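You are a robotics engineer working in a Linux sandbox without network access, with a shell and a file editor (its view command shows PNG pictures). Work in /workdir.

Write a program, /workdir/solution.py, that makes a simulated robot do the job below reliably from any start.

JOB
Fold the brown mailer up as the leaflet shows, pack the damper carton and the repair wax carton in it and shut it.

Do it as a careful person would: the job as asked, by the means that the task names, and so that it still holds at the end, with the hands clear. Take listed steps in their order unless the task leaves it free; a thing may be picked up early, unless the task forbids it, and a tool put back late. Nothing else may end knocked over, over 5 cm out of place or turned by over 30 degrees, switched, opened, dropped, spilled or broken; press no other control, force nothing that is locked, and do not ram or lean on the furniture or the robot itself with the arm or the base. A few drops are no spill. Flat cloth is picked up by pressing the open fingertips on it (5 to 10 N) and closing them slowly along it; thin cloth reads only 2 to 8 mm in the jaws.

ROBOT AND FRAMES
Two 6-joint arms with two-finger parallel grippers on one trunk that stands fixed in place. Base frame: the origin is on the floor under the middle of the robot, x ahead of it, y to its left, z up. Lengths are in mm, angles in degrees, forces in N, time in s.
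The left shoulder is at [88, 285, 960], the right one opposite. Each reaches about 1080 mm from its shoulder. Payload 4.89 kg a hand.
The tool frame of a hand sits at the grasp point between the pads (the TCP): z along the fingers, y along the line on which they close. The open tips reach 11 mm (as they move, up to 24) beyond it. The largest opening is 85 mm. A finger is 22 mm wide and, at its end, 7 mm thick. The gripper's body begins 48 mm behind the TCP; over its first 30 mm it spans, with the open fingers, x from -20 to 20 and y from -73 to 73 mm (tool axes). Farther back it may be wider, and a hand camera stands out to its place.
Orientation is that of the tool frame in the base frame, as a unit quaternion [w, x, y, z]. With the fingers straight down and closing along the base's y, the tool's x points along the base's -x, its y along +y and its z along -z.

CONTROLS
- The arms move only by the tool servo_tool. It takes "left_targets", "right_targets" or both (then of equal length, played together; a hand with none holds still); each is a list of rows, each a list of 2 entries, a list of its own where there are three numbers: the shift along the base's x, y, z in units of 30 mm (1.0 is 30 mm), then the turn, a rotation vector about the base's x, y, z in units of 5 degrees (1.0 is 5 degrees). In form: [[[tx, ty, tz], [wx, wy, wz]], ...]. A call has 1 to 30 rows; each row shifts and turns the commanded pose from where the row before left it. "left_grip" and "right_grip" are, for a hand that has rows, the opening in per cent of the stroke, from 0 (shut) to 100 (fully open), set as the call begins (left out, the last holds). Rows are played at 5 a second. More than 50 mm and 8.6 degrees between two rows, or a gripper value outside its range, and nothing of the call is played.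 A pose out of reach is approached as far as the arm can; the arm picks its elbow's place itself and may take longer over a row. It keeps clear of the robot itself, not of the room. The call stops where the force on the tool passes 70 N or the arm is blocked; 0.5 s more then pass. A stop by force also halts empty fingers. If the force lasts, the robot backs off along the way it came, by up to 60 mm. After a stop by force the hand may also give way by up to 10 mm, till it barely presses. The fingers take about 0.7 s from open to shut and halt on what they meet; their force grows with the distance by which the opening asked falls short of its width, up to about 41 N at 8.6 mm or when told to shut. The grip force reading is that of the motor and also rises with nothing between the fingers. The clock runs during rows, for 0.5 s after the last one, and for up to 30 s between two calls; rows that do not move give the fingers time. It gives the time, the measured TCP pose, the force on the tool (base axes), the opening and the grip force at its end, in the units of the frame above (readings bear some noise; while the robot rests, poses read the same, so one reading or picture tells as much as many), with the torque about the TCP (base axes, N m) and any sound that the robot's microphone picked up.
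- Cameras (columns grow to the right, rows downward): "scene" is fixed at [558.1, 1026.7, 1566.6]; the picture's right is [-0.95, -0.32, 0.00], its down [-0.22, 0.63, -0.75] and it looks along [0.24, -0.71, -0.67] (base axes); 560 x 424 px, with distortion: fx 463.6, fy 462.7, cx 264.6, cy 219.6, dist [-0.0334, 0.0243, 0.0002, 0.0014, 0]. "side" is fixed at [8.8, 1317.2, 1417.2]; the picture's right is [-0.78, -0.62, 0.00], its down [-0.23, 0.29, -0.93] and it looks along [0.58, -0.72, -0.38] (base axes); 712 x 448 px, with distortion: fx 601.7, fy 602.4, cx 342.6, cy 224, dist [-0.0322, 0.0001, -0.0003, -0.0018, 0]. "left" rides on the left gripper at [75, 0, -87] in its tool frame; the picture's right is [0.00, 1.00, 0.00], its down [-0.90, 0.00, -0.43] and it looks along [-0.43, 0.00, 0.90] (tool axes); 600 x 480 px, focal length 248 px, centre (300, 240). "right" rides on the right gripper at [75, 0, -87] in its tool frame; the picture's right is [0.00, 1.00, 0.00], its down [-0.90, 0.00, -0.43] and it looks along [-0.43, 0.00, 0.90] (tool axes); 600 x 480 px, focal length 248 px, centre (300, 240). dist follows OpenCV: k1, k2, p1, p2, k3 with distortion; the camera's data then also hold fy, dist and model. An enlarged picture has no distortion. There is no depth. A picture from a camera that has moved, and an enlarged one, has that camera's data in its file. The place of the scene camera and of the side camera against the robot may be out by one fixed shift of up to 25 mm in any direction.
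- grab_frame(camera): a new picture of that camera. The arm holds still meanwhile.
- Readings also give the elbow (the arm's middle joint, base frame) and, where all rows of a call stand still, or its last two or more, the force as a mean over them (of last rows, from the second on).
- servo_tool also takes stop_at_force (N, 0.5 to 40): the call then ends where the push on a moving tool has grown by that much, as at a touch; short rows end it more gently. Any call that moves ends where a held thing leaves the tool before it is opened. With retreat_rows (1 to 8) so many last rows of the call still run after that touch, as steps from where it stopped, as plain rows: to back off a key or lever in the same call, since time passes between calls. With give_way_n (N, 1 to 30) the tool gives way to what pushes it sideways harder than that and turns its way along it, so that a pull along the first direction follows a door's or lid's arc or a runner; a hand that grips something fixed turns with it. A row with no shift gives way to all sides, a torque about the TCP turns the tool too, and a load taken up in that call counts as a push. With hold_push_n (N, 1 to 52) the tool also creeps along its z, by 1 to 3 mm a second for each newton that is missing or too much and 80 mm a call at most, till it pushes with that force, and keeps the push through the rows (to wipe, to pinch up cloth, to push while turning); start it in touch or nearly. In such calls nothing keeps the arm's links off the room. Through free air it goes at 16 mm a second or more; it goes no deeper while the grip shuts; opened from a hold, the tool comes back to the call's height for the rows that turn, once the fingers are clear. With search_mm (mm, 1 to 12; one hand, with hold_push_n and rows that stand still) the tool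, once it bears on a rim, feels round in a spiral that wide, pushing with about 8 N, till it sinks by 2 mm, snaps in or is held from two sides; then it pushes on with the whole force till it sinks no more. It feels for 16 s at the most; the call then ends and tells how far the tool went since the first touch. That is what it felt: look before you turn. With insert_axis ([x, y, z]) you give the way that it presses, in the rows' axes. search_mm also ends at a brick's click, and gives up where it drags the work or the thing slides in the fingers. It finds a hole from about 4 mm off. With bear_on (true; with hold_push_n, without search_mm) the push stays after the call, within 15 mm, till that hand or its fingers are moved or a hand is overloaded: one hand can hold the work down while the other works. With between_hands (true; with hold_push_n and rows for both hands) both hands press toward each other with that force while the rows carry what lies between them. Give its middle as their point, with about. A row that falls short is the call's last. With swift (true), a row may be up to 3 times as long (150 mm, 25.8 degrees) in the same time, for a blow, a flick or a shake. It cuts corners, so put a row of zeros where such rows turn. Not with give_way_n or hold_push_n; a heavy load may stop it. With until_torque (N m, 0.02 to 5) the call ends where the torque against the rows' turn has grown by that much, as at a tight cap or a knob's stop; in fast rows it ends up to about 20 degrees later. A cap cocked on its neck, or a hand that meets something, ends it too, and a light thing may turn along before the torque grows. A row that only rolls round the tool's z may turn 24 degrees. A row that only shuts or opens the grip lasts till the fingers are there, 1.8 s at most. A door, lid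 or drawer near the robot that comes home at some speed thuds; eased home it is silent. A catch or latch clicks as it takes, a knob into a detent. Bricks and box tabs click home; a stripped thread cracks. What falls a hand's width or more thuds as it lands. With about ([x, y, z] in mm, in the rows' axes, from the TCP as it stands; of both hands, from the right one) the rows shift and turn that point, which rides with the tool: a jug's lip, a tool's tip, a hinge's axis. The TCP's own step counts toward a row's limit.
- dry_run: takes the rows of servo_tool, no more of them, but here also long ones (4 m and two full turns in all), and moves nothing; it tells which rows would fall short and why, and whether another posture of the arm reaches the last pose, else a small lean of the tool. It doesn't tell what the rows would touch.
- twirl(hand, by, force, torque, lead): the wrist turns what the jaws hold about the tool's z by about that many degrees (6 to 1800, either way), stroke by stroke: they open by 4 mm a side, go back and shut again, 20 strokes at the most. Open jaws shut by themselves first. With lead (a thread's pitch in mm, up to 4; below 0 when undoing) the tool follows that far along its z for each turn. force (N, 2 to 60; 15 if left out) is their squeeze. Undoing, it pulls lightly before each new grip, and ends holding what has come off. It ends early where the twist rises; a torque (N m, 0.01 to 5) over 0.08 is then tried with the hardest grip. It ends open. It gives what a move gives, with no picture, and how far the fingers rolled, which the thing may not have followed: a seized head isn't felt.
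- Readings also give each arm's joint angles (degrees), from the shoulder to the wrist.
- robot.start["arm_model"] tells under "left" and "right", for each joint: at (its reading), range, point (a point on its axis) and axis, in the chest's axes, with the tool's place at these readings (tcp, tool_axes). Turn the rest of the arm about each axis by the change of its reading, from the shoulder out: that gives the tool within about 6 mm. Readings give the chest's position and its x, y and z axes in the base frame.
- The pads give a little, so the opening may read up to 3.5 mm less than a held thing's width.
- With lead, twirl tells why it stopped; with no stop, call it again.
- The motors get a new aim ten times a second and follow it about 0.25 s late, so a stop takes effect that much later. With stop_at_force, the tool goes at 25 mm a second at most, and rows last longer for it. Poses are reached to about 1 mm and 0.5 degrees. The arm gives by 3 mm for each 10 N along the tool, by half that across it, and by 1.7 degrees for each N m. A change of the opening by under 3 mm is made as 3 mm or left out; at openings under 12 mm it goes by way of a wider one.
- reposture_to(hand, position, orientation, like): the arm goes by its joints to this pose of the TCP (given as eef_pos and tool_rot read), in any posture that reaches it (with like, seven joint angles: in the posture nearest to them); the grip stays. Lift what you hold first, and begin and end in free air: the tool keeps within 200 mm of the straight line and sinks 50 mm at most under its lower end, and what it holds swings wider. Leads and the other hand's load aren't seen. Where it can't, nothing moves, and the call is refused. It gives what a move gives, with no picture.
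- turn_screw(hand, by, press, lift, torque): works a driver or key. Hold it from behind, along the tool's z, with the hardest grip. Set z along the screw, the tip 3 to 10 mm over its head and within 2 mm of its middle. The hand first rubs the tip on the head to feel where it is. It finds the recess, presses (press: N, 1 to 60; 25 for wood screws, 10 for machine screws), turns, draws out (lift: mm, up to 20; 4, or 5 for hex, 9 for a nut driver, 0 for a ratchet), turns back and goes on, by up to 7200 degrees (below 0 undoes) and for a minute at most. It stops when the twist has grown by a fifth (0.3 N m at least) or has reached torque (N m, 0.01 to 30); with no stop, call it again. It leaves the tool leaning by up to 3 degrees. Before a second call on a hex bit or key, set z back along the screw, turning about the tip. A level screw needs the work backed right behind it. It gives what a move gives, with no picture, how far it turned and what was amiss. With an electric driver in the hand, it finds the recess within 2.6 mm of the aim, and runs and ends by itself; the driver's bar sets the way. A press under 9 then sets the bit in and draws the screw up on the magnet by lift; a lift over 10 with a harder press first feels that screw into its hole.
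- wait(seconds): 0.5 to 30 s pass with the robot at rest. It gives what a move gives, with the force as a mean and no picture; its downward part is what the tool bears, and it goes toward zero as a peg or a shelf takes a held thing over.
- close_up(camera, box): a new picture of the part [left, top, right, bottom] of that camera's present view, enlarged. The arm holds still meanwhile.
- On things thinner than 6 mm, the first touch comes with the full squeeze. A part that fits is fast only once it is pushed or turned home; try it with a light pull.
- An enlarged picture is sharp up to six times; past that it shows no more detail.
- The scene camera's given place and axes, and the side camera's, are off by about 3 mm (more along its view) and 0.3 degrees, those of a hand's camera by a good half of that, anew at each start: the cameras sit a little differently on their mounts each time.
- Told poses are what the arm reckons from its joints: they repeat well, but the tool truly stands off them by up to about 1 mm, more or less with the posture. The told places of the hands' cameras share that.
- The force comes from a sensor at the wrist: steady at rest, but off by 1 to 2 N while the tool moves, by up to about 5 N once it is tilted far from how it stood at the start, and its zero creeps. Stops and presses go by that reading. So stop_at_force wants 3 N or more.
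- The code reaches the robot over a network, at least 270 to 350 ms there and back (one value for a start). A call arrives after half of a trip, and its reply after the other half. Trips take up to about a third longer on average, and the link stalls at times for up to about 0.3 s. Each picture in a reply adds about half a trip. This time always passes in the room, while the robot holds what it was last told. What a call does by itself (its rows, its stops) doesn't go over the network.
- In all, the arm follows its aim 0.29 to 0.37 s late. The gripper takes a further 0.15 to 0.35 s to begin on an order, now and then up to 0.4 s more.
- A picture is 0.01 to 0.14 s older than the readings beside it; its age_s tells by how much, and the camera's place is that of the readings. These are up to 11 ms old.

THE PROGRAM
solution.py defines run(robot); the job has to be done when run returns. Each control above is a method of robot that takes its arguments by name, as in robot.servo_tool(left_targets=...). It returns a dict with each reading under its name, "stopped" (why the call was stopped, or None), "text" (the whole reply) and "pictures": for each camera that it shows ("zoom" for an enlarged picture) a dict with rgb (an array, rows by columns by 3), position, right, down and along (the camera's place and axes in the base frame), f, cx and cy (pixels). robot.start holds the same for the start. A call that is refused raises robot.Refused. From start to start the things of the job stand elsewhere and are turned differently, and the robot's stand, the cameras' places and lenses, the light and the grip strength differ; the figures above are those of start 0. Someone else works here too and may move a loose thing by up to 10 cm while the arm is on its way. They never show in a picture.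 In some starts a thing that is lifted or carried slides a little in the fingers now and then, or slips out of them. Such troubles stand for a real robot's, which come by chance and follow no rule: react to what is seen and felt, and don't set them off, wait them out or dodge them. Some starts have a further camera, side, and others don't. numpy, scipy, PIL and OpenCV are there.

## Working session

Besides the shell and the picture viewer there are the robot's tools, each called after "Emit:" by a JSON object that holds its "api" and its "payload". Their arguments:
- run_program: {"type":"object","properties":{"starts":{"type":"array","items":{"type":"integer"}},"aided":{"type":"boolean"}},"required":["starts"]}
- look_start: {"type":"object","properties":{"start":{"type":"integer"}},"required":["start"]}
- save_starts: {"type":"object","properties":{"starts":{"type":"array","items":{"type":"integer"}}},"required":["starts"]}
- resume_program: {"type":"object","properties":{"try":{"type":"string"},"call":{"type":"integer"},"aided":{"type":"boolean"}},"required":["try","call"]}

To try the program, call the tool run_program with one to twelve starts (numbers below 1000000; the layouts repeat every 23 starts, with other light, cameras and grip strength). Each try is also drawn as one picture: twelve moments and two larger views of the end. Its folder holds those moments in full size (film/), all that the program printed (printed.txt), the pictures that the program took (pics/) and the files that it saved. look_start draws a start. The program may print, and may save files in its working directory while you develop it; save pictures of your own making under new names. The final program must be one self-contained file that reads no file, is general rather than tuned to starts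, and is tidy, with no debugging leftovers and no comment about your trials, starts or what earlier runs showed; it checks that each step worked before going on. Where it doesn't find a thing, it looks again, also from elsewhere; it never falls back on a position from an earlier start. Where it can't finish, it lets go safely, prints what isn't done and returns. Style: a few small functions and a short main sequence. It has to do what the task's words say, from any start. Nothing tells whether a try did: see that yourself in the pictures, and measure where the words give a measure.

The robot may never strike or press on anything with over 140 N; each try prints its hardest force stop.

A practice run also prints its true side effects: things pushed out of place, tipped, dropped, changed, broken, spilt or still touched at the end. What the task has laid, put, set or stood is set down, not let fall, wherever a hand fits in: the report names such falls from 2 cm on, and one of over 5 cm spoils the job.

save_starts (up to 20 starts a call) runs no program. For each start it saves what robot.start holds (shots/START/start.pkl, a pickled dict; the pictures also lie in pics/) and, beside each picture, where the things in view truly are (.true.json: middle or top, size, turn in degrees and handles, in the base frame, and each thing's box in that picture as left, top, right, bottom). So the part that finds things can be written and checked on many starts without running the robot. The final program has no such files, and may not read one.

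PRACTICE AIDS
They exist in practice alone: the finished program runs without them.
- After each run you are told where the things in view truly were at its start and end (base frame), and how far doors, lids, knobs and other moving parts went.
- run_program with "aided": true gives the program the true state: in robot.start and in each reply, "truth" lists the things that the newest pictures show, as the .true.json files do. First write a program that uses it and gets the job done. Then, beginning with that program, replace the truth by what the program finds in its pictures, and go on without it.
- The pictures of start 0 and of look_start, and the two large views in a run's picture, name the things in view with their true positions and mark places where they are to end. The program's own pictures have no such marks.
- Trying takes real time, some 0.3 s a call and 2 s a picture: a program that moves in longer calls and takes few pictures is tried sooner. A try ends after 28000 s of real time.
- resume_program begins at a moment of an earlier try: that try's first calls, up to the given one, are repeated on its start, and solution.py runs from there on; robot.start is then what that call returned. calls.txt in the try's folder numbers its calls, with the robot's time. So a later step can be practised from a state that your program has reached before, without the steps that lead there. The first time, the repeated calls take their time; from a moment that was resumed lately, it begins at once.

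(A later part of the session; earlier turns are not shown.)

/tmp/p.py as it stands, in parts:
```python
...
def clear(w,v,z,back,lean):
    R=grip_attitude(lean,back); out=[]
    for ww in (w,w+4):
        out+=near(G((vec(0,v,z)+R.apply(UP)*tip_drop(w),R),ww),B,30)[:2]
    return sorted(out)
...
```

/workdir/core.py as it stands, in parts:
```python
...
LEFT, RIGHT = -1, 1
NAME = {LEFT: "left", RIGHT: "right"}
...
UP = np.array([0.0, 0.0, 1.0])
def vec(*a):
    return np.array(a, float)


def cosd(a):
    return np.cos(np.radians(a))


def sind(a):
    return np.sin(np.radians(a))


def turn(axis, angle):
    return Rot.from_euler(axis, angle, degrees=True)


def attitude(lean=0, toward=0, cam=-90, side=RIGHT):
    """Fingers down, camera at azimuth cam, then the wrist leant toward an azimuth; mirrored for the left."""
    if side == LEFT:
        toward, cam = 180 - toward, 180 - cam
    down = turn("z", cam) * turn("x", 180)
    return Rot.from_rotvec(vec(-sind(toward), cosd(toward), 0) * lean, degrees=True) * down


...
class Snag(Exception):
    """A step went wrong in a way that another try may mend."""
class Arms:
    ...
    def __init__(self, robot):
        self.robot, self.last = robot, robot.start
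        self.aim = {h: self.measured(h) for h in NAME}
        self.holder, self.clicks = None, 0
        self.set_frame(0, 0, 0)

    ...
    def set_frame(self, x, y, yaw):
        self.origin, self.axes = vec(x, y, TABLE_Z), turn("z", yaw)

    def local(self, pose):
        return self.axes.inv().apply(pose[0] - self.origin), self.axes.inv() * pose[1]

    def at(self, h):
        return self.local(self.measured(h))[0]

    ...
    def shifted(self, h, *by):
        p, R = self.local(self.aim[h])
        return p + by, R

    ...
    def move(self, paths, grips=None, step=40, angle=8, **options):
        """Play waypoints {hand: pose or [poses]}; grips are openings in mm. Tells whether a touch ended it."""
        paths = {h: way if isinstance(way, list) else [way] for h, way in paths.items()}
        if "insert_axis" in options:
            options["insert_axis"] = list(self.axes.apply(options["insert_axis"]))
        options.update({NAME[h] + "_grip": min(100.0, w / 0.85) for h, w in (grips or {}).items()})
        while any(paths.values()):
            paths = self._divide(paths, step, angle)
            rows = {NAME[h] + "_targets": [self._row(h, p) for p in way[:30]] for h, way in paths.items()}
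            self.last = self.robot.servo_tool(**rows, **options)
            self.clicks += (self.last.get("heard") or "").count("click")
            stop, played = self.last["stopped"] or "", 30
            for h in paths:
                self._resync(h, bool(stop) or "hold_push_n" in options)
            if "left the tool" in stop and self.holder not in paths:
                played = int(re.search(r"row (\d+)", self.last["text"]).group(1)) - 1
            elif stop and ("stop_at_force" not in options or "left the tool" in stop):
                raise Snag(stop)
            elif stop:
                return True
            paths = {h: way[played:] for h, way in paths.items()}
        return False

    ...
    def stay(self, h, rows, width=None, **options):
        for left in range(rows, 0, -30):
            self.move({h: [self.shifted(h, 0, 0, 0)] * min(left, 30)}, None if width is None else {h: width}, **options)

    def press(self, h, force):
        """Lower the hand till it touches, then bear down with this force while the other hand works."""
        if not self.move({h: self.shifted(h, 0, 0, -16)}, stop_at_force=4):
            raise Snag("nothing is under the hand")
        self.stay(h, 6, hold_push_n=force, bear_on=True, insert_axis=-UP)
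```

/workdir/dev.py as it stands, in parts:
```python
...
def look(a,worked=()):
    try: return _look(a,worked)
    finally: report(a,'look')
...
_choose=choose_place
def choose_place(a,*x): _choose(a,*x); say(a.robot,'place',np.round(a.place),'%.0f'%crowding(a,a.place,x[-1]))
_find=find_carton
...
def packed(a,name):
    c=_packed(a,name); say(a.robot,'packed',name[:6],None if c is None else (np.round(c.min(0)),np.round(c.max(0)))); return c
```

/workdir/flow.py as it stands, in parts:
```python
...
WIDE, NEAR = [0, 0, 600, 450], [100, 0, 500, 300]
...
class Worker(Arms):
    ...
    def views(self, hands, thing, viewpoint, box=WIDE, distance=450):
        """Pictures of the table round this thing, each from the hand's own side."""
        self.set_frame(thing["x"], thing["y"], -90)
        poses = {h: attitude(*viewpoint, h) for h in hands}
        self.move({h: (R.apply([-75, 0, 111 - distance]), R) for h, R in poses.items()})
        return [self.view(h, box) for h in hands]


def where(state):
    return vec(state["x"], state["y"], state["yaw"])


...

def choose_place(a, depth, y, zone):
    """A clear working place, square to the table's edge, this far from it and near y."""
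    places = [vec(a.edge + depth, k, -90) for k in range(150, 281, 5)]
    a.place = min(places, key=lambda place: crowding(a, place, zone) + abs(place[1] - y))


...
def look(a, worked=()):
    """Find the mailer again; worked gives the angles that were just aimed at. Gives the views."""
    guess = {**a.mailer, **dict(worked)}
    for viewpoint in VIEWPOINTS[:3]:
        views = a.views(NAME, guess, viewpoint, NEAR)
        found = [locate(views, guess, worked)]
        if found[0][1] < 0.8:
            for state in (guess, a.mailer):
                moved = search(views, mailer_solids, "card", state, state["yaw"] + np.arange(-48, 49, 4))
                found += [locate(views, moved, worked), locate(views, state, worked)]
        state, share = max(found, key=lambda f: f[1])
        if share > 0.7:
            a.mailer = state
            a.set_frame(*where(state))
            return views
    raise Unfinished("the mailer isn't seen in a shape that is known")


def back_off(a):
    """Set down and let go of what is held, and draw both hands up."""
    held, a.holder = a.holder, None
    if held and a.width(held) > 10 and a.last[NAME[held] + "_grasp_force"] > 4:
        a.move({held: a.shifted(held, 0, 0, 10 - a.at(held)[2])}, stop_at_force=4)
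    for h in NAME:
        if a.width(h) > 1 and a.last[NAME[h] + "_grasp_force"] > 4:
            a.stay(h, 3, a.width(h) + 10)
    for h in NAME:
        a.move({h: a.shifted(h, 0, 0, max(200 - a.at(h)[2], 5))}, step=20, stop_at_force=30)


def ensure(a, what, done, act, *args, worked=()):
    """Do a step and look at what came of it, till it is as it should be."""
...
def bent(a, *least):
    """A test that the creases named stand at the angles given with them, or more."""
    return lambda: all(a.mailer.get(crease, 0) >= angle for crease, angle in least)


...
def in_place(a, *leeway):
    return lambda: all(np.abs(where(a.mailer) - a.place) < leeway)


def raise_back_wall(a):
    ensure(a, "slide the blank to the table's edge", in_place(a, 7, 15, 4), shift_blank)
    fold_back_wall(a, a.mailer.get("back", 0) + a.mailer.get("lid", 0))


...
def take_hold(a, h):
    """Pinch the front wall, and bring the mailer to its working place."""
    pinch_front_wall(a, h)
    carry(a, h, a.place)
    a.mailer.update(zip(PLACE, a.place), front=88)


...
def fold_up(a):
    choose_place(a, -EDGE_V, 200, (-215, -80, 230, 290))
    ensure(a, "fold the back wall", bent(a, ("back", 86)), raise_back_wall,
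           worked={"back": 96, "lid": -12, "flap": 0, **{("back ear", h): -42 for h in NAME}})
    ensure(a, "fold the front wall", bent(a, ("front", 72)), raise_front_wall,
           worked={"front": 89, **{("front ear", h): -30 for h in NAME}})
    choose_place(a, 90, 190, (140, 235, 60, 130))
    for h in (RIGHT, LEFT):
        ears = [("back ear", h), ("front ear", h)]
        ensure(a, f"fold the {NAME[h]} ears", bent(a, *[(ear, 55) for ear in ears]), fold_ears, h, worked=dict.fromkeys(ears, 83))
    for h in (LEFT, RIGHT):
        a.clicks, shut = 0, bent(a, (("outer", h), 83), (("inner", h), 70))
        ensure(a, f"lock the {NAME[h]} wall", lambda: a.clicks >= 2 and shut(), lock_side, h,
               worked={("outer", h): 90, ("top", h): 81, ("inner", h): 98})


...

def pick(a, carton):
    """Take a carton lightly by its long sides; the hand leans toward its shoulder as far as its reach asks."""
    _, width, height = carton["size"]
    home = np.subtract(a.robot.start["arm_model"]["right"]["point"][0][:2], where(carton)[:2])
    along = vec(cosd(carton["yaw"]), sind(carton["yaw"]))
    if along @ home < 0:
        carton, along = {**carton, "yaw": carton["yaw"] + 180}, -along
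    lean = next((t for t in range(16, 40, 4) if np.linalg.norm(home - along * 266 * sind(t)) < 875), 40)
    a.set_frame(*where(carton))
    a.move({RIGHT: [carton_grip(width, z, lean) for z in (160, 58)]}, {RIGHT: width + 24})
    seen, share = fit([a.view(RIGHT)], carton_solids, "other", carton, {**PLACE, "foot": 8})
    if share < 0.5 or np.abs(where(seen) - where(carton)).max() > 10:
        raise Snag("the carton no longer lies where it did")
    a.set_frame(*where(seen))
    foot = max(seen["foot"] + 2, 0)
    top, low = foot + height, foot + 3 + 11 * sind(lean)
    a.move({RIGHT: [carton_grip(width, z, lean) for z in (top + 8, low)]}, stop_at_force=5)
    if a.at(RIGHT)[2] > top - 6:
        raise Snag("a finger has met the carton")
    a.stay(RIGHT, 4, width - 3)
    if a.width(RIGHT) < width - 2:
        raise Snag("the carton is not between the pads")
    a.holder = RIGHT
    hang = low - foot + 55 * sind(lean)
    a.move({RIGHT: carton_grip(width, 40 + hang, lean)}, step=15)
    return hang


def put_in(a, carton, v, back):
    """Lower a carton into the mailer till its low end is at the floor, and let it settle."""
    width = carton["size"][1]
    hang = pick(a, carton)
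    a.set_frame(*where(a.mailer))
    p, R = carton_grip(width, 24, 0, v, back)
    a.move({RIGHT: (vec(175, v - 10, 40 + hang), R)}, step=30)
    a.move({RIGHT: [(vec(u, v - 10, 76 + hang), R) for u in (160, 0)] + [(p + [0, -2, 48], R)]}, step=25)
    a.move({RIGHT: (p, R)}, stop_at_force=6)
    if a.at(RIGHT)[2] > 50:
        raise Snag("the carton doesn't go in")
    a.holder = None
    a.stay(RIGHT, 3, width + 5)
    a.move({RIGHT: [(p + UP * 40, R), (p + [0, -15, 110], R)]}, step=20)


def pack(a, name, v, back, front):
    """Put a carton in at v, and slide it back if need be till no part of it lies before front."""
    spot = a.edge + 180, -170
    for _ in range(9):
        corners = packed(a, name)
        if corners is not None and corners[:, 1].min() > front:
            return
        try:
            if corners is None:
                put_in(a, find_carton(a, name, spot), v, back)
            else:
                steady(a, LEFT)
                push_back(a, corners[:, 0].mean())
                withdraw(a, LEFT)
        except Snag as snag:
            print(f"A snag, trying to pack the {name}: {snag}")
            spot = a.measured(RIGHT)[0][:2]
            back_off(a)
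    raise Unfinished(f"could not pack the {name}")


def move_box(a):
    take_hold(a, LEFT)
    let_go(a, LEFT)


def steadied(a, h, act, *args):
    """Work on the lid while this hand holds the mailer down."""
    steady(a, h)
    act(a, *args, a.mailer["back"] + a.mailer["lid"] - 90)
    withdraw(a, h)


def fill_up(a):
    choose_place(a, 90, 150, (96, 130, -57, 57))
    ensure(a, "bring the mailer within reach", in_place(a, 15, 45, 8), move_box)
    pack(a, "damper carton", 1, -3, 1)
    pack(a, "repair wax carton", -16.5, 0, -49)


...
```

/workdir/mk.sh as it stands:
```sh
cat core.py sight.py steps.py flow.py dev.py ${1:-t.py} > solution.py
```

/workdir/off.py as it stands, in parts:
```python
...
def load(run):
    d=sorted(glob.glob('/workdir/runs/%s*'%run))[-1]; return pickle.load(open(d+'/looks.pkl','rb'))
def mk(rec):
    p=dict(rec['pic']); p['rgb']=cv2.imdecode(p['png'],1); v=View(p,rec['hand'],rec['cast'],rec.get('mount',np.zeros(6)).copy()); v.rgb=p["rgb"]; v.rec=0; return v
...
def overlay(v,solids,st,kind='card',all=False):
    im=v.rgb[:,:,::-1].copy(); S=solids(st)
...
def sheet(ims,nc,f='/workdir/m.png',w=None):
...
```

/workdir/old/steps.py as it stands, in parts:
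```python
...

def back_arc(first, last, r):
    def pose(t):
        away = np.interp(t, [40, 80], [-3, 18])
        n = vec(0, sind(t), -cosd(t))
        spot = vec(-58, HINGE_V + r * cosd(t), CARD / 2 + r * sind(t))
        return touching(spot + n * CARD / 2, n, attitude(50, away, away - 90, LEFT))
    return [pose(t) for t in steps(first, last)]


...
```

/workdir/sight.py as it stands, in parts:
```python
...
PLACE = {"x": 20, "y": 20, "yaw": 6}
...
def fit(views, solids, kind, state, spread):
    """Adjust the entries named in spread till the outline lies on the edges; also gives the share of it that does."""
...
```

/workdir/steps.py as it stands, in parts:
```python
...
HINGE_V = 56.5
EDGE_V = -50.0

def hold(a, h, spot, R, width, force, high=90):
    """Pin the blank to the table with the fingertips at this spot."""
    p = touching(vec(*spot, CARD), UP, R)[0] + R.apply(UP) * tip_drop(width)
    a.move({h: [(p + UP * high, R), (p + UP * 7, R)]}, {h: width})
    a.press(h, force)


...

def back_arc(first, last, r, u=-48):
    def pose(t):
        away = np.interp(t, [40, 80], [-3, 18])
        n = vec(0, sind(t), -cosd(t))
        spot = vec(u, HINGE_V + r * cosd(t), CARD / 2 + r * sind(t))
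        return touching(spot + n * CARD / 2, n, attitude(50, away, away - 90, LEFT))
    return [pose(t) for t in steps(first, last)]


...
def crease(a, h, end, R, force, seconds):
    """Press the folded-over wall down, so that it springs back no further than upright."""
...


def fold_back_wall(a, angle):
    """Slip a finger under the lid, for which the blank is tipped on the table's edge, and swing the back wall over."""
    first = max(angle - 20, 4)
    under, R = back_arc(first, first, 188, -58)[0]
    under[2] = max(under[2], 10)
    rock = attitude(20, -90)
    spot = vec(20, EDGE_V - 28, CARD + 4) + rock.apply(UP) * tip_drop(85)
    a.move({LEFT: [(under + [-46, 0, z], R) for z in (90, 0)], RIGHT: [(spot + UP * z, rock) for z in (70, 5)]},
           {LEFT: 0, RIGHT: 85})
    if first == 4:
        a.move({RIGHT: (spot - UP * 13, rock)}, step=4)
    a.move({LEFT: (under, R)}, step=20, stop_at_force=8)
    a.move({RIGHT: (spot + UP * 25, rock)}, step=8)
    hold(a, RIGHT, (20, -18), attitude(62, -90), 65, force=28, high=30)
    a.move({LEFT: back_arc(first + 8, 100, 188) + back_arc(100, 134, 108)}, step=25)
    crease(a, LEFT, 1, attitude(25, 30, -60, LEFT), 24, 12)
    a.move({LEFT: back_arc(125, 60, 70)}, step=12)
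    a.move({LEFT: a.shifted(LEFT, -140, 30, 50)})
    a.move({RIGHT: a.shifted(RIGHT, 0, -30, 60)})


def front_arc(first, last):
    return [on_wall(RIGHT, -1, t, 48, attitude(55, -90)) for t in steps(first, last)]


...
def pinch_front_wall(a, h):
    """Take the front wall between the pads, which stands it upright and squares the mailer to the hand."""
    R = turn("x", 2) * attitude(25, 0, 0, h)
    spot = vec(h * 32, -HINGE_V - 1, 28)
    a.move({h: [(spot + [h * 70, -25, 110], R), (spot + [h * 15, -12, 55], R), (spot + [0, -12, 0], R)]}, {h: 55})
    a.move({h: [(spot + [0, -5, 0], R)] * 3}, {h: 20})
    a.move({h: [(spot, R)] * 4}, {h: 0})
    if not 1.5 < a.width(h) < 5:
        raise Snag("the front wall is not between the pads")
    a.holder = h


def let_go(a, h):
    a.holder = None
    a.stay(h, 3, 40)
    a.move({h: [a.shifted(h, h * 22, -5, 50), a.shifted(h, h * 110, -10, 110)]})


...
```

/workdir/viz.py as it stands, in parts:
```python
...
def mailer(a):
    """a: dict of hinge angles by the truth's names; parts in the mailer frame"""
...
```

```bash
cd /workdir; python3 - <<'E'
s=open('core.py').read()
s=s.replace('self.holder, self.clicks = None, 0','self.holding, self.clicks = set(), 0')
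s=s.replace('and self.holder not in paths:','and self.holding.isdisjoint(paths):')
open('core.py','w').write(s)

s=open('steps.py').read()
old=s[s.index('def fold_back_wall'):s.index('def front_arc')]
new='''def finger_under_lid(angle):
    """Poses from above and beside the tuck flap to just under its edge, with the lid at this angle."""
    p, R = back_arc(angle, angle, 188)[0]
    return [(p + [-56, 0, 90], R), (p + [-56, 0, 0], R), (p + [-8, 0, 0], R)]


def lift_back_wall(a):
    """Rock the blank on the table's edge, so that a finger gets under the lid and bends the back wall up."""
    way = finger_under_lid(5)
    a.move({LEFT: way[:2]}, {LEFT: 0})
    hold(a, RIGHT, (20, -38), attitude(0, 0, 0), 85, force=12)
    p, R = level = a.local(a.aim[RIGHT])
    edge, tip = vec(0, EDGE_V, 0), turn("x", 17)
    a.move({RIGHT: (edge + tip.apply(p - edge), tip * R)}, angle=2.5)
    a.move({LEFT: way[2]}, step=20, stop_at_force=8)
    a.move({RIGHT: level}, angle=2.5)
    a.bear_down(RIGHT, 22)
    a.move({LEFT: back_arc(13, 66, 188) + back_arc(66, 66, 188) * 2 + back_arc(66, 14, 188)}, step=25)
    a.move({LEFT: finger_under_lid(14)[1::-1]})
    a.move({RIGHT: a.shifted(RIGHT, 0, -20, 70)})


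def fold_back_wall(a, angle):
    """Swing the back wall over from the angle at which it stands, and crease it."""
    first = max(angle - 20, 5)
    hold(a, RIGHT, (20, -18), attitude(62, -90), 65, force=28)
    a.move({LEFT: finger_under_lid(first)}, {LEFT: 0}, step=25)
    a.move({LEFT: back_arc(first + 8, 100, 188) + back_arc(100, 134, 108)}, step=25)
    crease(a, LEFT, 1, attitude(25, 30, -60, LEFT), 24, 12)
    a.move({LEFT: back_arc(125, 60, 70)}, step=12)
    a.move({LEFT: a.shifted(LEFT, -140, 30, 50)})
    a.move({RIGHT: a.shifted(RIGHT, 0, -30, 60)})


'''
s=s.replace(old,new)
s=s.replace('def back_arc(first, last, r, u=-48):','def back_arc(first, last, r):').replace('vec(u, HINGE_V + r * cosd(t)','vec(-50, HINGE_V + r * cosd(t)')
s=s.replace('width, force, high=90):','width, force):').replace('(p + UP * high, R)','(p + UP * 90, R)')
s=s.replace('''    a.move({h: [(spot + [h * 70, -25, 110], R), (spot + [h * 15, -12, 55], R), (spot + [0, -12, 0], R)]}, {h: 55})
''','''    a.move({h: [(spot + [h * 70, -25, 110], R), (spot + [h * 15, -12, 50], R)]}, {h: 55})
    if a.move({h: (spot + [0, -12, 0], R)}, stop_at_force=8):
        raise Snag("a finger has met the mailer")
''')
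s=s.replace('    a.holder = h\n','    a.holding.add(h)\n').replace('    a.holder = None\n','    a.holding.discard(h)\n')
open('steps.py','w').write(s)

s=open('core.py').read()
s=s.replace('''    def press(self, h, force):
        """Lower the hand till it touches, then bear down with this force while the other hand works."""
        if not self.move({h: self.shifted(h, 0, 0, -16)}, stop_at_force=4):
            raise Snag("nothing is under the hand")
        self.stay(h, 6, hold_push_n=force, bear_on=True, insert_axis=-UP)''','''    def bear_down(self, h, force):
        """Push down with this force, and keep it up while the other hand works."""
        self.stay(h, 6, hold_push_n=force, bear_on=True, insert_axis=-UP)

    def press(self, h, force):
        """Lower the hand till it touches, then bear down."""
        if not self.move({h: self.shifted(h, 0, 0, -16)}, stop_at_force=4):
            raise Snag("nothing is under the hand")
        self.bear_down(h, force)''')
open('core.py','w').write(s)

s=open('flow.py').read()
s=s.replace('''def choose_place(a, depth, y, zone):
    """A clear working place, square to the table's edge, this far from it and near y."""
    places = [vec(a.edge + depth, k, -90) for k in range(150, 281, 5)]''','''def choose_place(a, depth, y, zone, farthest=280):
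    """A clear working place, square to the table's edge, this far from it and near y."""
    places = [vec(a.edge + depth, k, -90) for k in np.arange(140, max(farthest, 140) + 1, 5)]''')
s=s.replace('views = a.views(NAME, guess, viewpoint, NEAR)','views = a.views([h for h in NAME if h not in a.holding], guess, viewpoint, NEAR)')
s=s.replace('''    held, a.holder = a.holder, None
    if held and a.width(held) > 10 and a.last[NAME[held] + "_grasp_force"] > 4:
        a.move({held: a.shifted(held, 0, 0, 10 - a.at(held)[2])}, stop_at_force=4)
    for h in NAME:
        if a.width(h) > 1 and a.last[NAME[h] + "_grasp_force"] > 4:
            a.stay(h, 3, a.width(h) + 10)
''','''    held, a.holding = a.holding, set()
    for h in NAME:
        if a.width(h) > 1 and a.last[NAME[h] + "_grasp_force"] > 4:
            if h in held and a.width(h) > 25:
                a.move({h: a.shifted(h, 0, 0, 10 - a.at(h)[2])}, stop_at_force=4)
            a.stay(h, 3, a.width(h) + 10)
''')
s=s.replace('''    ensure(a, "slide the blank to the table's edge", in_place(a, 7, 15, 4), shift_blank)
    fold_back_wall(a, a.mailer.get("back", 0) + a.mailer.get("lid", 0))
''','''    ensure(a, "bend the back wall up", bent(a, ("back", 17)), start_back_wall, worked={"back": 30, "lid": 0})
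    fold_back_wall(a, a.mailer["back"] + a.mailer["lid"])
''').replace('''def raise_back_wall(a):''','''def start_back_wall(a):
    ensure(a, "slide the blank to the table's edge", in_place(a, 6, 15, 4), shift_blank)
    lift_back_wall(a)


def raise_back_wall(a):''')
old=s[s.index('def pick('):s.index('    a.set_frame(*where(carton))')]
new='''def approach(a, carton):
    """How the hand is turned and leant for a carton: within the arm's reach, and away from the mailer if it can be."""
    shoulder = np.subtract(a.robot.start["arm_model"]["right"]["point"][0][:2], where(carton)[:2])

    def cost(way):
        yaw, lean = way
        wrist = vec(cosd(yaw), sind(yaw)) * 266 * sind(lean)
        return max(np.linalg.norm(shoulder - wrist) - 875, 0) + lean + 12 * sind(yaw) + 4 * cosd(yaw)
    return min([(carton["yaw"] + flip, lean) for flip in (0, 180) for lean in range(16, 41, 4)], key=cost)


def pick(a, carton):
    """Take a carton lightly by its long sides and lift it; gives how far its low end will hang under the fingertips."""
    _, width, height = carton["size"]
    carton["yaw"], lean = approach(a, carton)
'''
s=s.replace(old,new)
s=s.replace('for z in (160, 58)]','for z in (240, 58)]')
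s=s.replace('    a.holder = RIGHT\n','    a.holding.add(RIGHT)\n').replace('    a.holder = None\n','    a.holding.clear()\n')
s=s.replace('''    a.move({RIGHT: (vec(175, v - 10, 40 + hang), R)}, step=30)
    a.move({RIGHT: [(vec(u, v - 10, 76 + hang), R) for u in (160, 0)] + [(p + [0, -2, 48], R)]}, step=25)
''','''    a.move({RIGHT: (vec(235, v - 10, 40 + hang), R)}, step=30)
    look(a)
    within_reach(a)
    if a.width(RIGHT) < width - 2 or not a.holding:
        raise Snag("the carton is no longer held")
    a.move({RIGHT: [(vec(u, v - 10, 76 + hang), R) for u in (170, 0)] + [(p + [0, -2, 48], R)]}, step=25)
''')
s=s.replace('''def move_box(a):
    take_hold(a, LEFT)
    let_go(a, LEFT)


''','')
s=s.replace('''def put_in(''','''def move_box(a):
    take_hold(a, LEFT)
    let_go(a, LEFT)


def within_reach(a):
    ensure(a, "bring the mailer within reach", in_place(a, 12, 15, 7), move_box)


def put_in(''')
s=s.replace('''    for _ in range(9):
        corners''','''    for _ in range(9):
        within_reach(a)
        corners''')
s=s.replace('''    choose_place(a, 90, 150, (96, 130, -57, 57))
    ensure(a, "bring the mailer within reach", in_place(a, 15, 45, 8), move_box)
''','''    choose_place(a, 85, 180, (96, 200, -57, 130), farthest=815 - a.edge)
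''')
s=s.replace('''    """Work on the lid while this hand holds the mailer down."""
''','''    """Work on the lid while this hand holds the mailer down."""
    ensure(a, "bring the mailer back", in_place(a, 30, 30, 15), move_box)
''')
s=s.replace('choose_place(a, 90, 190,','choose_place(a, 85, 180,')
open('flow.py','w').write(s)
s=open('dev.py').read()
s=s.replace("def choose_place(a,*x): _choose(a,*x)","def choose_place(a,*x,**k): _choose(a,*x,**k)")
open('dev.py','w').write(s)
E
grep -n holder core.py steps.py flow.py; sh mk.sh; python3 -c "import solution"; nproc
```

```text
2
```

Emit:
{"api": "run_program", "payload": {"starts": [22,1,12], "aided": true}}

```text
start 22: the program ran to its end; ended at 695 s after 268 calls; force stops 0; side effects: sm mailer on the floor; picture: runs/046_start22/film.png
truly, at the start (base frame, mm): brown mailer middle [765.0, 313.0, 741.0], turned -118.0 degrees; damper carton middle [776.0, -101.0, 761.0], turned 3.0 degrees; brown mailer inside top [769.0, 312.0, 743.0], turned -118.0 degrees; repair wax carton middle [771.0, -21.0, 760.0], turned 3.0 degrees; spares board middle [774.0, -69.0, 746.0], turned 3.0 degrees; brown mailer right inner wall middle [675.0, 141.0, 741.0], turned to 0.0 degrees (shut 90.0, open 0.0); brown mailer right front ear middle [635.0, 251.0, 741.0], turned to -0.0 degrees (shut 90.0, open 0.0); brown mailer front wall middle [687.0, 354.0, 741.0], turned to 0.0 degrees (shut 90.0, open 0.0); brown mailer right wall top middle [691.0, 172.0, 741.0], turned to 0.0 degrees (shut 90.0, open 0.0); brown mailer left front ear middle [741.0, 455.0, 741.0], turned to -0.0 degrees (shut 90.0, open 0.0); brown mailer right outer wall middle [707.0, 203.0, 741.0], turned to -0.0 degrees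 (shut 90.0, open 0.0); brown mailer right back ear middle [789.0, 171.0, 741.0], turned to 0.0 degrees (shut 90.0, open 0.0); brown mailer right lid wing middle [871.0, 139.0, 741.0], turned to 0.0 degrees (shut 90.0, open 0.0); brown mailer left outer wall middle [823.0, 424.0, 741.0], turned to -0.0 degrees (shut 90.0, open 0.0); brown mailer left wall top middle [839.0, 455.0, 741.0], turned to 0.0 degrees (shut 90.0, open 0.0)
truly, at the end (base frame, mm): brown mailer middle [131.0, 533.0, 57.0], turned 84.0 degrees; damper carton middle [776.0, -101.0, 761.0], turned 3.0 degrees; brown mailer inside top [129.0, 533.0, 54.0], turned 84.0 degrees; repair wax carton middle [771.0, -21.0, 760.0], turned 3.0 degrees; spares board middle [774.0, -69.0, 746.0], turned 3.0 degrees
truly, parts that move: brown mailer right inner wall turns from 90 (shut) to 0 (open) degrees: 0 at the start, -17.8 to 78 on the way, -11.9 at the end; brown mailer right front ear turns from 90 (shut) to 0 (open) degrees: -0 at the start, -55.3 to 125.9 on the way, 84.2 at the end; brown mailer front wall turns from 90 (shut) to 0 (open) degrees: 0 at the start, -10.8 to 154.2 on the way, 91.2 at the end; brown mailer right wall top turns from 90 (shut) to 0 (open) degrees: 0 at the start, -13.5 to 99.3 on the way, -7.9 at the end; brown mailer left front ear turns from 90 (shut) to 0 (open) degrees: -0 at the start, -55.3 to 116.4 on the way, 89.5 at the end; brown mailer right outer wall turns from 90 (shut) to 0 (open) degrees: -0 at the start, -0 to 90.4 on the way, 18.2 at the end; brown mailer right back ear turns from 90 (shut) to 0 (open) degrees: 0 at the start, -78.9 to 128.8 on the way, 86.2 at the end; brown mailer right lid wing turns from 90 (shut) to 0 (open) degrees: 0 at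 the start, 0 to 0 on the way, 0 at the end
The mailer is not folded, packed and shut: the mailer isn't seen in a shape that is known

start 1: the program ran to its end; ended at 602 s after 231 calls; force stops 0; side effects: none; picture: runs/046_start1/film.png
truly, at the start (base frame, mm): brown mailer middle [758.0, 210.0, 741.0], turned -114.0 degrees; damper carton middle [665.0, -166.0, 761.0], turned -60.0 degrees; brown mailer inside top [762.0, 208.0, 743.0], turned -114.0 degrees; repair wax carton middle [734.0, -126.0, 760.0], turned -60.0 degrees; spares board middle [693.0, -150.0, 746.0], turned -60.0 degrees; brown mailer left front ear middle [726.0, 350.0, 741.0], turned to -0.0 degrees (shut 90.0, open 0.0); brown mailer front wall middle [678.0, 246.0, 741.0], turned to 0.0 degrees (shut 90.0, open 0.0); brown mailer left outer wall middle [809.0, 324.0, 741.0], turned to -0.0 degrees (shut 90.0, open 0.0); brown mailer left wall top middle [824.0, 356.0, 741.0], turned to 0.0 degrees (shut 90.0, open 0.0); brown mailer left inner wall middle [838.0, 387.0, 741.0], turned to 0.0 degrees (shut 90.0, open 0.0); brown mailer right inner wall middle [679.0, 33.0, 741.0], turned to 0.0 degrees (shut 90.0, open 0.0); brown mailer right wall top middle [693.0, 64.0, 741.0], turned to 0.0 degrees (shut 90.0, open 0.0); brown mailer right back ear middle [791.0, 70.0, 741.0], turned to 0.0 degrees (shut 90.0, open 0.0); brown mailer right outer wall middle [707.0, 96.0, 741.0], turned to -0.0 degrees (shut 90.0, open 0.0); brown mailer left back ear middle [884.0, 280.0, 741.0], turned to 0.0 degrees (shut 90.0, open 0.0); brown mailer right front ear middle [632.0, 140.0, 741.0], turned to -0.0 degrees (shut 90.0, open 0.0)
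truly, at the end (base frame, mm): brown mailer middle [665.0, 210.0, 741.0], turned -90.0 degrees; damper carton middle [665.0, -166.0, 761.0], turned -60.0 degrees; brown mailer inside top [669.0, 210.0, 743.0], turned -90.0 degrees; repair wax carton middle [734.0, -126.0, 760.0], turned -60.0 degrees; brown mailer right lid wing middle [739.0, 104.0, 858.0], turned to 0.0 degrees (shut 90.0, open 0.0); brown mailer left lid wing middle [740.0, 314.0, 858.0], turned to 0.1 degrees (shut 90.0, open 0.0); brown mailer left inner wall middle [666.0, 331.0, 807.0], turned to 45.9 degrees (shut 90.0, open 0.0); brown mailer tuck flap middle [761.0, 209.0, 938.0], turned to 0.4 degrees (shut 90.0, open 0.0); brown mailer left wall top middle [666.0, 353.0, 783.0], turned to 54.2 degrees (shut 90.0, open 0.0); brown mailer left front ear middle [632.0, 303.0, 773.0], turned to 81.7 degrees (shut 90.0, open 0.0); brown mailer lid middle [740.0, 209.0, 858.0], turned to -10.9 degrees (shut 90.0, open 0.0); brown mailer right front ear middle [631.0, 116.0, 773.0], turned to 81.3 degrees (shut 90.0, open 0.0); brown mailer left outer wall middle [666.0, 328.0, 760.0], turned to 36.7 degrees (shut 90.0, open 0.0); brown mailer left back ear middle [699.0, 304.0, 773.0], turned to 79.9 degrees (shut 90.0, open 0.0); brown mailer right back ear middle [698.0, 117.0, 773.0], turned to 83.9 degrees (shut 90.0, open 0.0); brown mailer right inner wall middle [664.0, 15.0, 743.0], turned to 1.0 degrees (shut 90.0, open 0.0)
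truly, parts that move: brown mailer left front ear turns from 90 (shut) to 0 (open) degrees: -0 at the start, -49.6 to 120 on the way, 81.7 at the end; brown mailer front wall turns from 90 (shut) to 0 (open) degrees: 0 at the start, -11.6 to 152.5 on the way, 87.5 at the end; brown mailer left outer wall turns from 90 (shut) to 0 (open) degrees: -0 at the start, -0 to 90.1 on the way, 36.7 at the end; brown mailer left wall top turns from 90 (shut) to 0 (open) degrees: 0 at the start, 0 to 98.9 on the way, 54.2 at the end; brown mailer left inner wall turns from 90 (shut) to 0 (open) degrees: 0 at the start, 0 to 79.1 on the way, 45.9 at the end; brown mailer right inner wall turns from 90 (shut) to 0 (open) degrees: 0 at the start, 0 to 1.1 on the way, 1 at the end; brown mailer right wall top turns from 90 (shut) to 0 (open) degrees: 0 at the start, 0 to 1.3 on the way, 1 at the end; brown mailer right back ear turns from 90 (shut) to 0 (open) degrees: 0 at the start, -78.9 to 110.9 on the way, 83.9 at the end
The mailer is not folded, packed and shut: could not lock the left wall

start 12: the program ran to its end; ended at 119 s after 49 calls; force stops 0; side effects: none; picture: runs/046_start12/film.png
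truly, at the start (base frame, mm): brown mailer middle [732.0, 288.0, 741.0], turned -94.0 degrees; damper carton middle [756.0, -120.0, 761.0], turned -32.0 degrees; brown mailer inside top [736.0, 288.0, 743.0], turned -94.0 degrees; repair wax carton middle [798.0, -52.0, 760.0], turned -32.0 degrees; brown mailer left front ear middle [654.0, 409.0, 741.0], turned to -0.0 degrees (shut 90.0, open 0.0); brown mailer front wall middle [644.0, 295.0, 741.0], turned to -0.0 degrees (shut 90.0, open 0.0); brown mailer left outer wall middle [741.0, 413.0, 741.0], turned to -0.0 degrees (shut 90.0, open 0.0); brown mailer left wall top middle [744.0, 447.0, 741.0], turned to 0.0 degrees (shut 90.0, open 0.0); brown mailer left inner wall middle [746.0, 482.0, 741.0], turned to 0.0 degrees (shut 90.0, open 0.0); brown mailer right front ear middle [637.0, 180.0, 741.0], turned to -0.0 degrees (shut 90.0, open 0.0); brown mailer left back ear middle [827.0, 396.0, 741.0], turned to 0.0 degrees (shut 90.0, open 0.0); brown mailer back wall middle [820.0, 281.0, 741.0], turned to -0.0 degrees (shut 90.0, open 0.0); brown mailer right outer wall middle [722.0, 163.0, 741.0], turned to -0.0 degrees (shut 90.0, open 0.0); spares board middle [773.0, -93.0, 746.0], turned -32.0 degrees; brown mailer right wall top middle [720.0, 129.0, 741.0], turned to 0.0 degrees (shut 90.0, open 0.0); brown mailer left lid wing middle [914.0, 380.0, 741.0], turned to 0.0 degrees (shut 90.0, open 0.0)
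truly, at the end (base frame, mm): brown mailer middle [732.0, 288.0, 741.0], turned -94.0 degrees; damper carton middle [756.0, -120.0, 761.0], turned -32.0 degrees; brown mailer inside top [736.0, 288.0, 743.0], turned -94.0 degrees; repair wax carton middle [798.0, -52.0, 760.0], turned -32.0 degrees; brown mailer right inner wall middle [717.0, 95.0, 741.0], turned to 0.0 degrees (shut 90.0, open 0.0); brown mailer left inner wall middle [746.0, 482.0, 741.0], turned to 0.0 degrees (shut 90.0, open 0.0); brown mailer right wall top middle [720.0, 129.0, 741.0], turned to 0.0 degrees (shut 90.0, open 0.0); brown mailer left wall top middle [744.0, 447.0, 741.0], turned to 0.0 degrees (shut 90.0, open 0.0); brown mailer right outer wall middle [722.0, 163.0, 741.0], turned to -0.0 degrees (shut 90.0, open 0.0); brown mailer left outer wall middle [741.0, 413.0, 741.0], turned to -0.0 degrees (shut 90.0, open 0.0); brown mailer left front ear middle [654.0, 409.0, 741.0], turned to -0.0 degrees (shut 90.0, open 0.0); brown mailer right front ear middle [637.0, 180.0, 741.0], turned to -0.0 degrees (shut 90.0, open 0.0); brown mailer right back ear middle [809.0, 167.0, 741.0], turned to 0.0 degrees (shut 90.0, open 0.0); brown mailer left back ear middle [827.0, 396.0, 741.0], turned to 0.0 degrees (shut 90.0, open 0.0); spares board middle [773.0, -93.0, 746.0], turned -32.0 degrees; brown mailer right lid wing middle [898.0, 170.0, 741.0], turned to 0.0 degrees (shut 90.0, open 0.0)
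truly, parts that move: brown mailer left front ear turns from 90 (shut) to 0 (open) degrees: -0 at the start, -0 to -0 on the way, -0 at the end; brown mailer front wall turns from 90 (shut) to 0 (open) degrees: -0 at the start, -0 to -0 on the way, -0 at the end; brown mailer left outer wall turns from 90 (shut) to 0 (open) degrees: -0 at the start, -0 to -0 on the way, -0 at the end; brown mailer left wall top turns from 90 (shut) to 0 (open) degrees: 0 at the start, 0 to 0 on the way, 0 at the end; brown mailer left inner wall turns from 90 (shut) to 0 (open) degrees: 0 at the start, 0 to 0 on the way, 0 at the end; brown mailer right front ear turns from 90 (shut) to 0 (open) degrees: -0 at the start, -0 to -0 on the way, -0 at the end; brown mailer left back ear turns from 90 (shut) to 0 (open) degrees: 0 at the start, 0 to 0 on the way, 0 at the end; brown mailer back wall turns from 90 (shut) to 0 (open) degrees: -0 at the start, -0 to -0 on the way, -0 at the end
A snag, trying to slide the blank to the table's edge: the blank no longer lies where it did
A snag, trying to slide the blank to the table's edge: the blank no longer lies where it did
A snag, trying to slide the blank to the table's edge: the blank no longer lies where it did
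A snag, trying to slide the blank to the table's edge: the blank no longer lies where it did
The mailer is not folded, packed and shut: could not slide the blank to the table's edge
```

```bash
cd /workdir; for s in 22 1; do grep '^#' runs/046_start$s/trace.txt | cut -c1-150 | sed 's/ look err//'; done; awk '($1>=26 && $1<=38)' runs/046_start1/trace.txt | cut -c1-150
```

```text
# 15 survey edge 578.2 err 0.4,-1.3,0.1 q0.00 
# place [628. 190. -90.] 30
# 26 -0.3,-0.2,-0.2 q0.92 
# 42 -0.2,-0.8,0.1 q0.88 bw23
# 57 -0.3,-0.6,-0.2 q0.85 bw96 l-11 lbe-44 rbe-45
# 71 -0.7,-1.3,-0.4 q0.76 fw85(-217) bw96 l-11 lfe-13(+20) lbe-44 rfe-13(+15) rbe-45
# 85 0.4,-0.2,-0.1 q0.82 fw88(-225) bw95 l-11 lfe-18(+21) lbe-44 rfe-18(+21) rbe-45
# 99 -0.5,-0.9,-0.5 q0.85 fw90 bw95 l-11 lfe-25 lbe-44 rfe-25 rbe-45
# place [663. 280. -90.] 11
# 117 -0.0,-0.6,0.0 q0.88 fw88 bw82 l-12(-4) lfe-25 lbe-41(-4) rfe80(+3) rbe86(+4)
# 135 -0.0,-0.5,-0.1 q0.83 fw88 bw78 l-12(-3) lfe82 lbe83 rfe80(+3) rbe86(+4)
# 155 0.2,-0.8,0.1 q0.86 fw88 bw88 l-10 lfe83 lbe83 low40 rfe79(+4) rbe86(+4)
# 176 -0.5,-0.6,0.1 q0.88 fw88 bw88 l-10 lfe90(-8) lbe90(-5) low90 lwt80 liw99 rfe79(+4) rbe86(+4)
# 193 -0.8,-1.0,0.1 q0.85 fw88 bw88 l-10 lfe90(-8) lbe90(-5) low90 lwt80 liw99 rfe83 rbe86(+4) row42
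# 214 -0.5,-0.4,-0.2 q0.89 fw88 bw88 l-11 lfe90(-8) lbe90(-5) low90 lwt80 liw99 rfe85 rbe86(+4) row49 rwt54(+10) riw45(-10)
# 237 -0.8,-1.0,-0.2 q0.88 fw88 bw88 l-11 lfe90(-8) lbe90(-5) low90 lwt80 liw99 rfe82 rbe86(+4) row36 rwt54(-52) riw45(+53)
# 265 -10.8,-31.1,6.0 q0.08 fw91(-3) bw89 l-11 lfe90(-8) lbe90(-5) low90 lwt81 liw99 rfe84 rbe86(+4) row18(+19) rwt-8(+9) riw-12(+110)
# 15 survey edge 579.3 err -1.1,-0.1,0.0 q0.00 
# place [629. 200. -90.] 0
# 26 -1.2,0.5,-0.2 q0.94 
# 41 -1.3,0.1,-0.1 q0.92 bw22
# 57 -1.0,0.5,0.2 q0.84 bw96 l-11 lbe-43 rbe-45
# 71 -1.1,-0.5,-0.4 q0.78 fw86(-188) bw96 l-11 lfe-16(+17) lbe-43 rfe-16(+17) rbe-45
# 85 -0.8,-0.0,-0.3 q0.81 fw90 bw96 l-11 lfe-24 lbe-43 rfe-24 rbe-45
# place [664. 210. -90.] 3
# 103 -0.5,0.2,-0.0 q0.89 fw88 bw82 l-12(-4) lfe-24 lbe-42 rfe82 rbe84(+6)
# 121 -0.6,0.2,-0.1 q0.85 fw88 bw78 l-12 lfe81 lbe83 rfe82 rbe84(+6)
# 141 -0.7,0.1,0.2 q0.91 fw88 bw88 l-10 lfe82 lbe83 low40 rfe81 rbe84(+7)
# 163 -0.4,-0.3,0.4 q0.89 fw88 bw87 l-11 lfe82 lbe80(+4) low37 lwt54(-52) liw46(+52) rfe81 rbe84(+7)
# 185 -0.1,-0.1,-0.1 q0.88 fw88 bw86 l-11 lfe82 lbe80(+5) low36 lwt54(-50) liw46(+51) rfe81 rbe84(+7)
# 207 -0.3,-0.1,-0.0 q0.89 fw88 bw86 l-11 lfe82 lbe82 low38 lwt54(-51) liw46(+51) rfe81 rbe84(+7)
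# 229 -0.4,-0.0,0.1 q0.88 fw88 bw86 l-11 lfe82 lbe80(+5) low37 lwt54(-50) liw46(+50) rfe81 rbe84(+7)
26 look 
27 lift_back_wa L(-105,244,11) R(195,-23,287)F0,-4,-2 M=2,0,2y0t0
28 hold R(20,-38,-3)w85 
29 hold R(20,-38,-10)w85 fw=-2 M=1,0,2y0t0
30 hold R(20,-37,-11)w86F2,-1,11 fw=-4
31 lift_back_wa R(20,-36,-8)w86F2,-4,9 fw=-12 M=2,-2,14y0t13
32 lift_back_wa L(-57,244,11) R(20,-36,-8)w86F2,-5,9 M=2,-1,14y-1t12
33 lift_back_wa R(20,-36,-12)w86F1,0,9 fw=-6 bw=9 l=6 M=2,1,2y-1t0
34 lift_back_wa L(-57,244,11)F-1,1,-2 R(20,-35,-13)w87F5,-1,22 fw=-9
35 lift_back_wa L(-49,238,53)F-1,2,0 R(20,-35,-13)w87F5,-2,22 fw=-10 bw=26 tf=2 l=1 M=3,1,2y-2t0
36 lift_back_wa L(-49,241,39)F-1,2,0 R(20,-35,-13)w87F5,-1,22 bw=22 tf=1 l=0
37 lift_back_wa L(-105,241,129)F1,1,-1 R(20,-35,-13)w87F2,0,21 
38 lift_back_wa R(20,-58,46)w85 fw=-1
```

```bash
cd /workdir; awk '($1>=142 && $1<=160)||($1>=169 && $1<=177)' runs/046_start1/trace.txt | cut -c1-150; echo; awk '($1>=199 && $1<=208)||($1>=244 && $1<=254)' runs/046_start22/trace.txt | cut -c1-170
```

```text
142 pinch_front_ R(47,-69,79)w55F1,-2,-2 M=1,0,1y0t0
143 pinch_front_ R(32,-70,28)w55F1,-2,-2 
144 pinch_front_ R(32,-63,28)w20F0,-2,-2 
145 pinch_front_ R(32,-58,29)w3F1,-2,-2 lfe=83 low=39 M=1,0,2y0t0
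146 carry R(32,-57,29)w3F1,-2,-2 M=1,1,2y0t0
147 stand_side L(-160,-90,17)F2,-2,-1 R(32,-57,29)w3F0,-2,-2 lfe=82
148 stand_side L(-104,-5,107) R(32,-57,29)w3F1,-2,-1 lfe=89 low=86 lwt=4 liw=3 lbe=89 bw=87 M=2,1,2y-1t0
149 roll_side L(-83,-5,26)w26F2,0,1 R(32,-57,29)w3F-1,-2,-2 lfe=90 low=90 lwt=99 liw=60 lbe=90 M=1,1,2y0t0
150 roll_side L(-84,-5,25)w23F6,-1,4 R(31,-57,29)w3F-3,-2,-2 lfe=89 low=89 lwt=96 liw=66 lbe=89 M=0,1,2y0t0
151 roll_side L(-86,-5,25)w21F8,-2,7 R(30,-57,29)w3F-5,-2,-1 lwt=90 liw=74 M=-1,1,1y0t0
152 roll_side L(-87,-5,25)w20F8,-3,8 R(30,-57,29)w3F-7,0,-2 lwt=86 liw=79
153 roll_side L(-86,-5,26)w30 lwt=82 liw=78 M=1,1,2y0t0
154 roll_side L(-90,-5,84)w30 R(32,-57,29)w3F0,-2,-2 lfe=85 low=54 lwt=57 liw=48 lbe=85
155 roll_side L(-90,-1,80)w14F-3,-4,3 lfe=83 fw=87 low=44 lwt=62 liw=41 lbe=83 M=2,2,2y0t0
156 roll_side L(-89,0,67)w4F-1,-3,13 R(33,-57,29)w3F2,0,-2 lfe=81 fw=88 low=33 lwt=72 liw=52 lbe=82 M=2,2,2y-1t0
157 roll_side L(-122,-26,129) R(32,-57,29)w3F0,-2,-2 lfe=82 low=35 lwt=54 liw=46 lbe=80 M=1,1,2y0t0 !stopped in row 3 (left hand): the held thing left
158 roll_side L(-128,-30,141) R(32,-57,29)w3F0,-2,-1 low=36
159 let_go R(32,-57,29)w40F0,-2,-1 low=37 row=0 M=1,1,1y0t0
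160 let_go R(142,-68,138)w40F0,-2,-2 l=-11
169 stand_side L(-160,-90,16)F2,-2,-1 R(32,-57,29)w3F1,-2,-1 low=38
170 stand_side L(-103,-5,106) R(32,-57,29)w3F0,-2,-2 lfe=84 low=49 liw=45 lbe=83 bw=85 M=1,1,2y0t0
171 roll_side L(-83,-3,30)w88F-1,6,13 R(31,-59,29)w3F0,-5,-2 lfe=118 low=57 lwt=56 liw=62 lbe=119 bw=86 M=-1,-1,2y1t0
172 roll_side L(-85,-3,29)w88F3,5,15 R(31,-59,29)w3F-1,-4,-2 lfe=106 low=56 lbe=110
173 roll_side L(-87,-3,29)w88F4,4,16 R(31,-59,29)w3F-2,-4,-2 lfe=89 low=53 lbe=97 M=-1,-2,2y1t0
174 roll_side L(-88,-3,29)w88F5,3,15 R(31,-59,29)w3F-2,-4,-2 lfe=86 lbe=94
175 roll_side L(-88,-2,35)w87F-1,0,6 R(32,-58,29)w3F2,-4,-2 lwt=58 liw=61 M=0,0,2y0t0
176 roll_side L(-89,-5,84)w30 R(32,-57,29)w3F1,-2,-2 lfe=84 low=48 lwt=54 liw=46 lbe=83 M=1,1,2y0t0
177 roll_side L(-89,-1,80)w15F-3,-3,4 R(33,-56,29)w3F3,-1,-2 low=46 lwt=63 liw=39 M=2,2,2y0t0

199 stand_side R(160,-89,16)F-1,0,3 
200 stand_side R(103,-4,106) riw=3 rfe=89 rwt=4 row=87 rbe=89
201 roll_side R(83,-4,26)w27F1,-1,4 riw=56 rfe=90 rwt=99 row=90 rbe=90 M=1,1,2y0t0
202 roll_side L(-32,-57,28)w3F-2,-2,0 R(85,-4,25)w22F2,-1,7 riw=67 rfe=89 rwt=95 row=89 rbe=89 M=1,1,1y0t0
203 roll_side R(86,-4,25)w21F-1,0,7 riw=74 rwt=90
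204 roll_side R(87,-4,25)w20F-3,1,7 riw=78 rwt=88
205 roll_side R(86,-5,26)w30 rwt=80 row=88 M=1,2,2y0t0
206 roll_side R(90,-4,83)w30 riw=47 rfe=86 rwt=57 row=58 rbe=86
207 roll_side R(87,0,79) riw=49 rfe=85 rwt=60 row=51
208 roll_side R(86,0,68)F0,-1,10 riw=54 rfe=86 rwt=65 row=49 M=1,1,2y0t0
244 stand_side R(103,-5,106) riw=44 rfe=85 row=51 M=1,2,2y0t0
245 roll_side L(-31,-58,28)w3F2,-6,2 R(82,-2,31)w72F-1,6,12 riw=66 rfe=126 row=56 rbe=129 bw=89 M=2,0,1y-1t0
246 roll_side L(-31,-58,28)w3F2,-4,0 R(86,-2,28)w74F0,3,11 riw=65 rfe=107 row=53 rbe=107 M=2,0,2y-1t0
247 roll_side L(-31,-58,28)w3F1,-4,-1 R(88,-3,28)w76F-1,3,11 riw=64 rfe=102 rwt=55 rbe=101
248 roll_side L(-31,-58,28)w3F1,-4,0 R(89,-3,28)w76F-1,3,10 rfe=94 row=52 rbe=93 M=3,0,2y-1t0
249 roll_side L(-31,-58,28)w3F0,-3,0 R(89,-3,33)w73F-1,0,10 riw=63 rwt=57 row=51 rbe=92 M=1,0,2y0t0
250 roll_side R(89,-5,84)w32 riw=45 rfe=85 rwt=55 row=53 rbe=86 M=1,1,2y0t0 !stopped in row 2 (right hand): the held thing left the tool; the commanded pose is now the me
251 roll_side R(89,-5,84)w30 rwt=54 row=51
252 roll_side R(90,0,82)w14F5,-1,7 riw=27 rfe=84 fw=87 rwt=69 row=48 M=0,2,2y0t0
253 roll_side L(-34,-57,28)w3F-6,-1,1 R(92,0,66)w14F10,-2,9 riw=17 rfe=81 rwt=98 row=36 M=-2,2,2y0t0
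254 roll_side L(-30,-58,31)w4F-1,-11,9 R(129,-27,139)w4F-2,9,-5 riw=6 rfe=88 fw=91 rwt=15 row=62 lwt=81 M=8,-2,15y-4t8
```

```bash
cd /workdir; cat > /tmp/a.py <<'E'
exec(open('/workdir/off.py').read())
ims=[]
for run in ('046_start12','046_start1','046_start22','045_start17','045_start19'):
    REC,L=load(run if run!='046_start1' else '046_start1/../046_start1') if run!='046_start1' else pickle.load(open('/workdir/runs/046_start1/looks.pkl','rb'))
    R=[r for r in REC if r['n'] in (17,18)]; V=[mk(r) for r in R]; m=R[0]['mailer']
    s,q=fit(V,mailer_solids,'card',m,PLACE); print(run,np.round(where(s)-where(m),1),round(q,2))
    if run=='046_start12': ims+=[overlay(v,mailer_solids,m) for v in V]
sheet(ims,2,w=500)
E
python3 /tmp/a.py; grep '^#' runs/046_start12/trace.txt | head -4
```

```text
046_start12 [-2.1 -1.  -0.4] 0.51
046_start1 [-2.3  1.4 -0.2] 0.71
046_start22 [-1.5  1.  -0.1] 0.8
045_start17 [-1.5  0.4 -0.3] 0.75
045_start19 [-2.6  1.4 -0.3] 0.75
# 15 survey edge 625.4 err -2.1,-0.0,0.1 q0.00 
# place [675. 225. -90.] 31
# 23 look err -1.9,0.2,0.1 q0.97 
# 31 look err -2.1,-0.0,0.1 q0.97 
```

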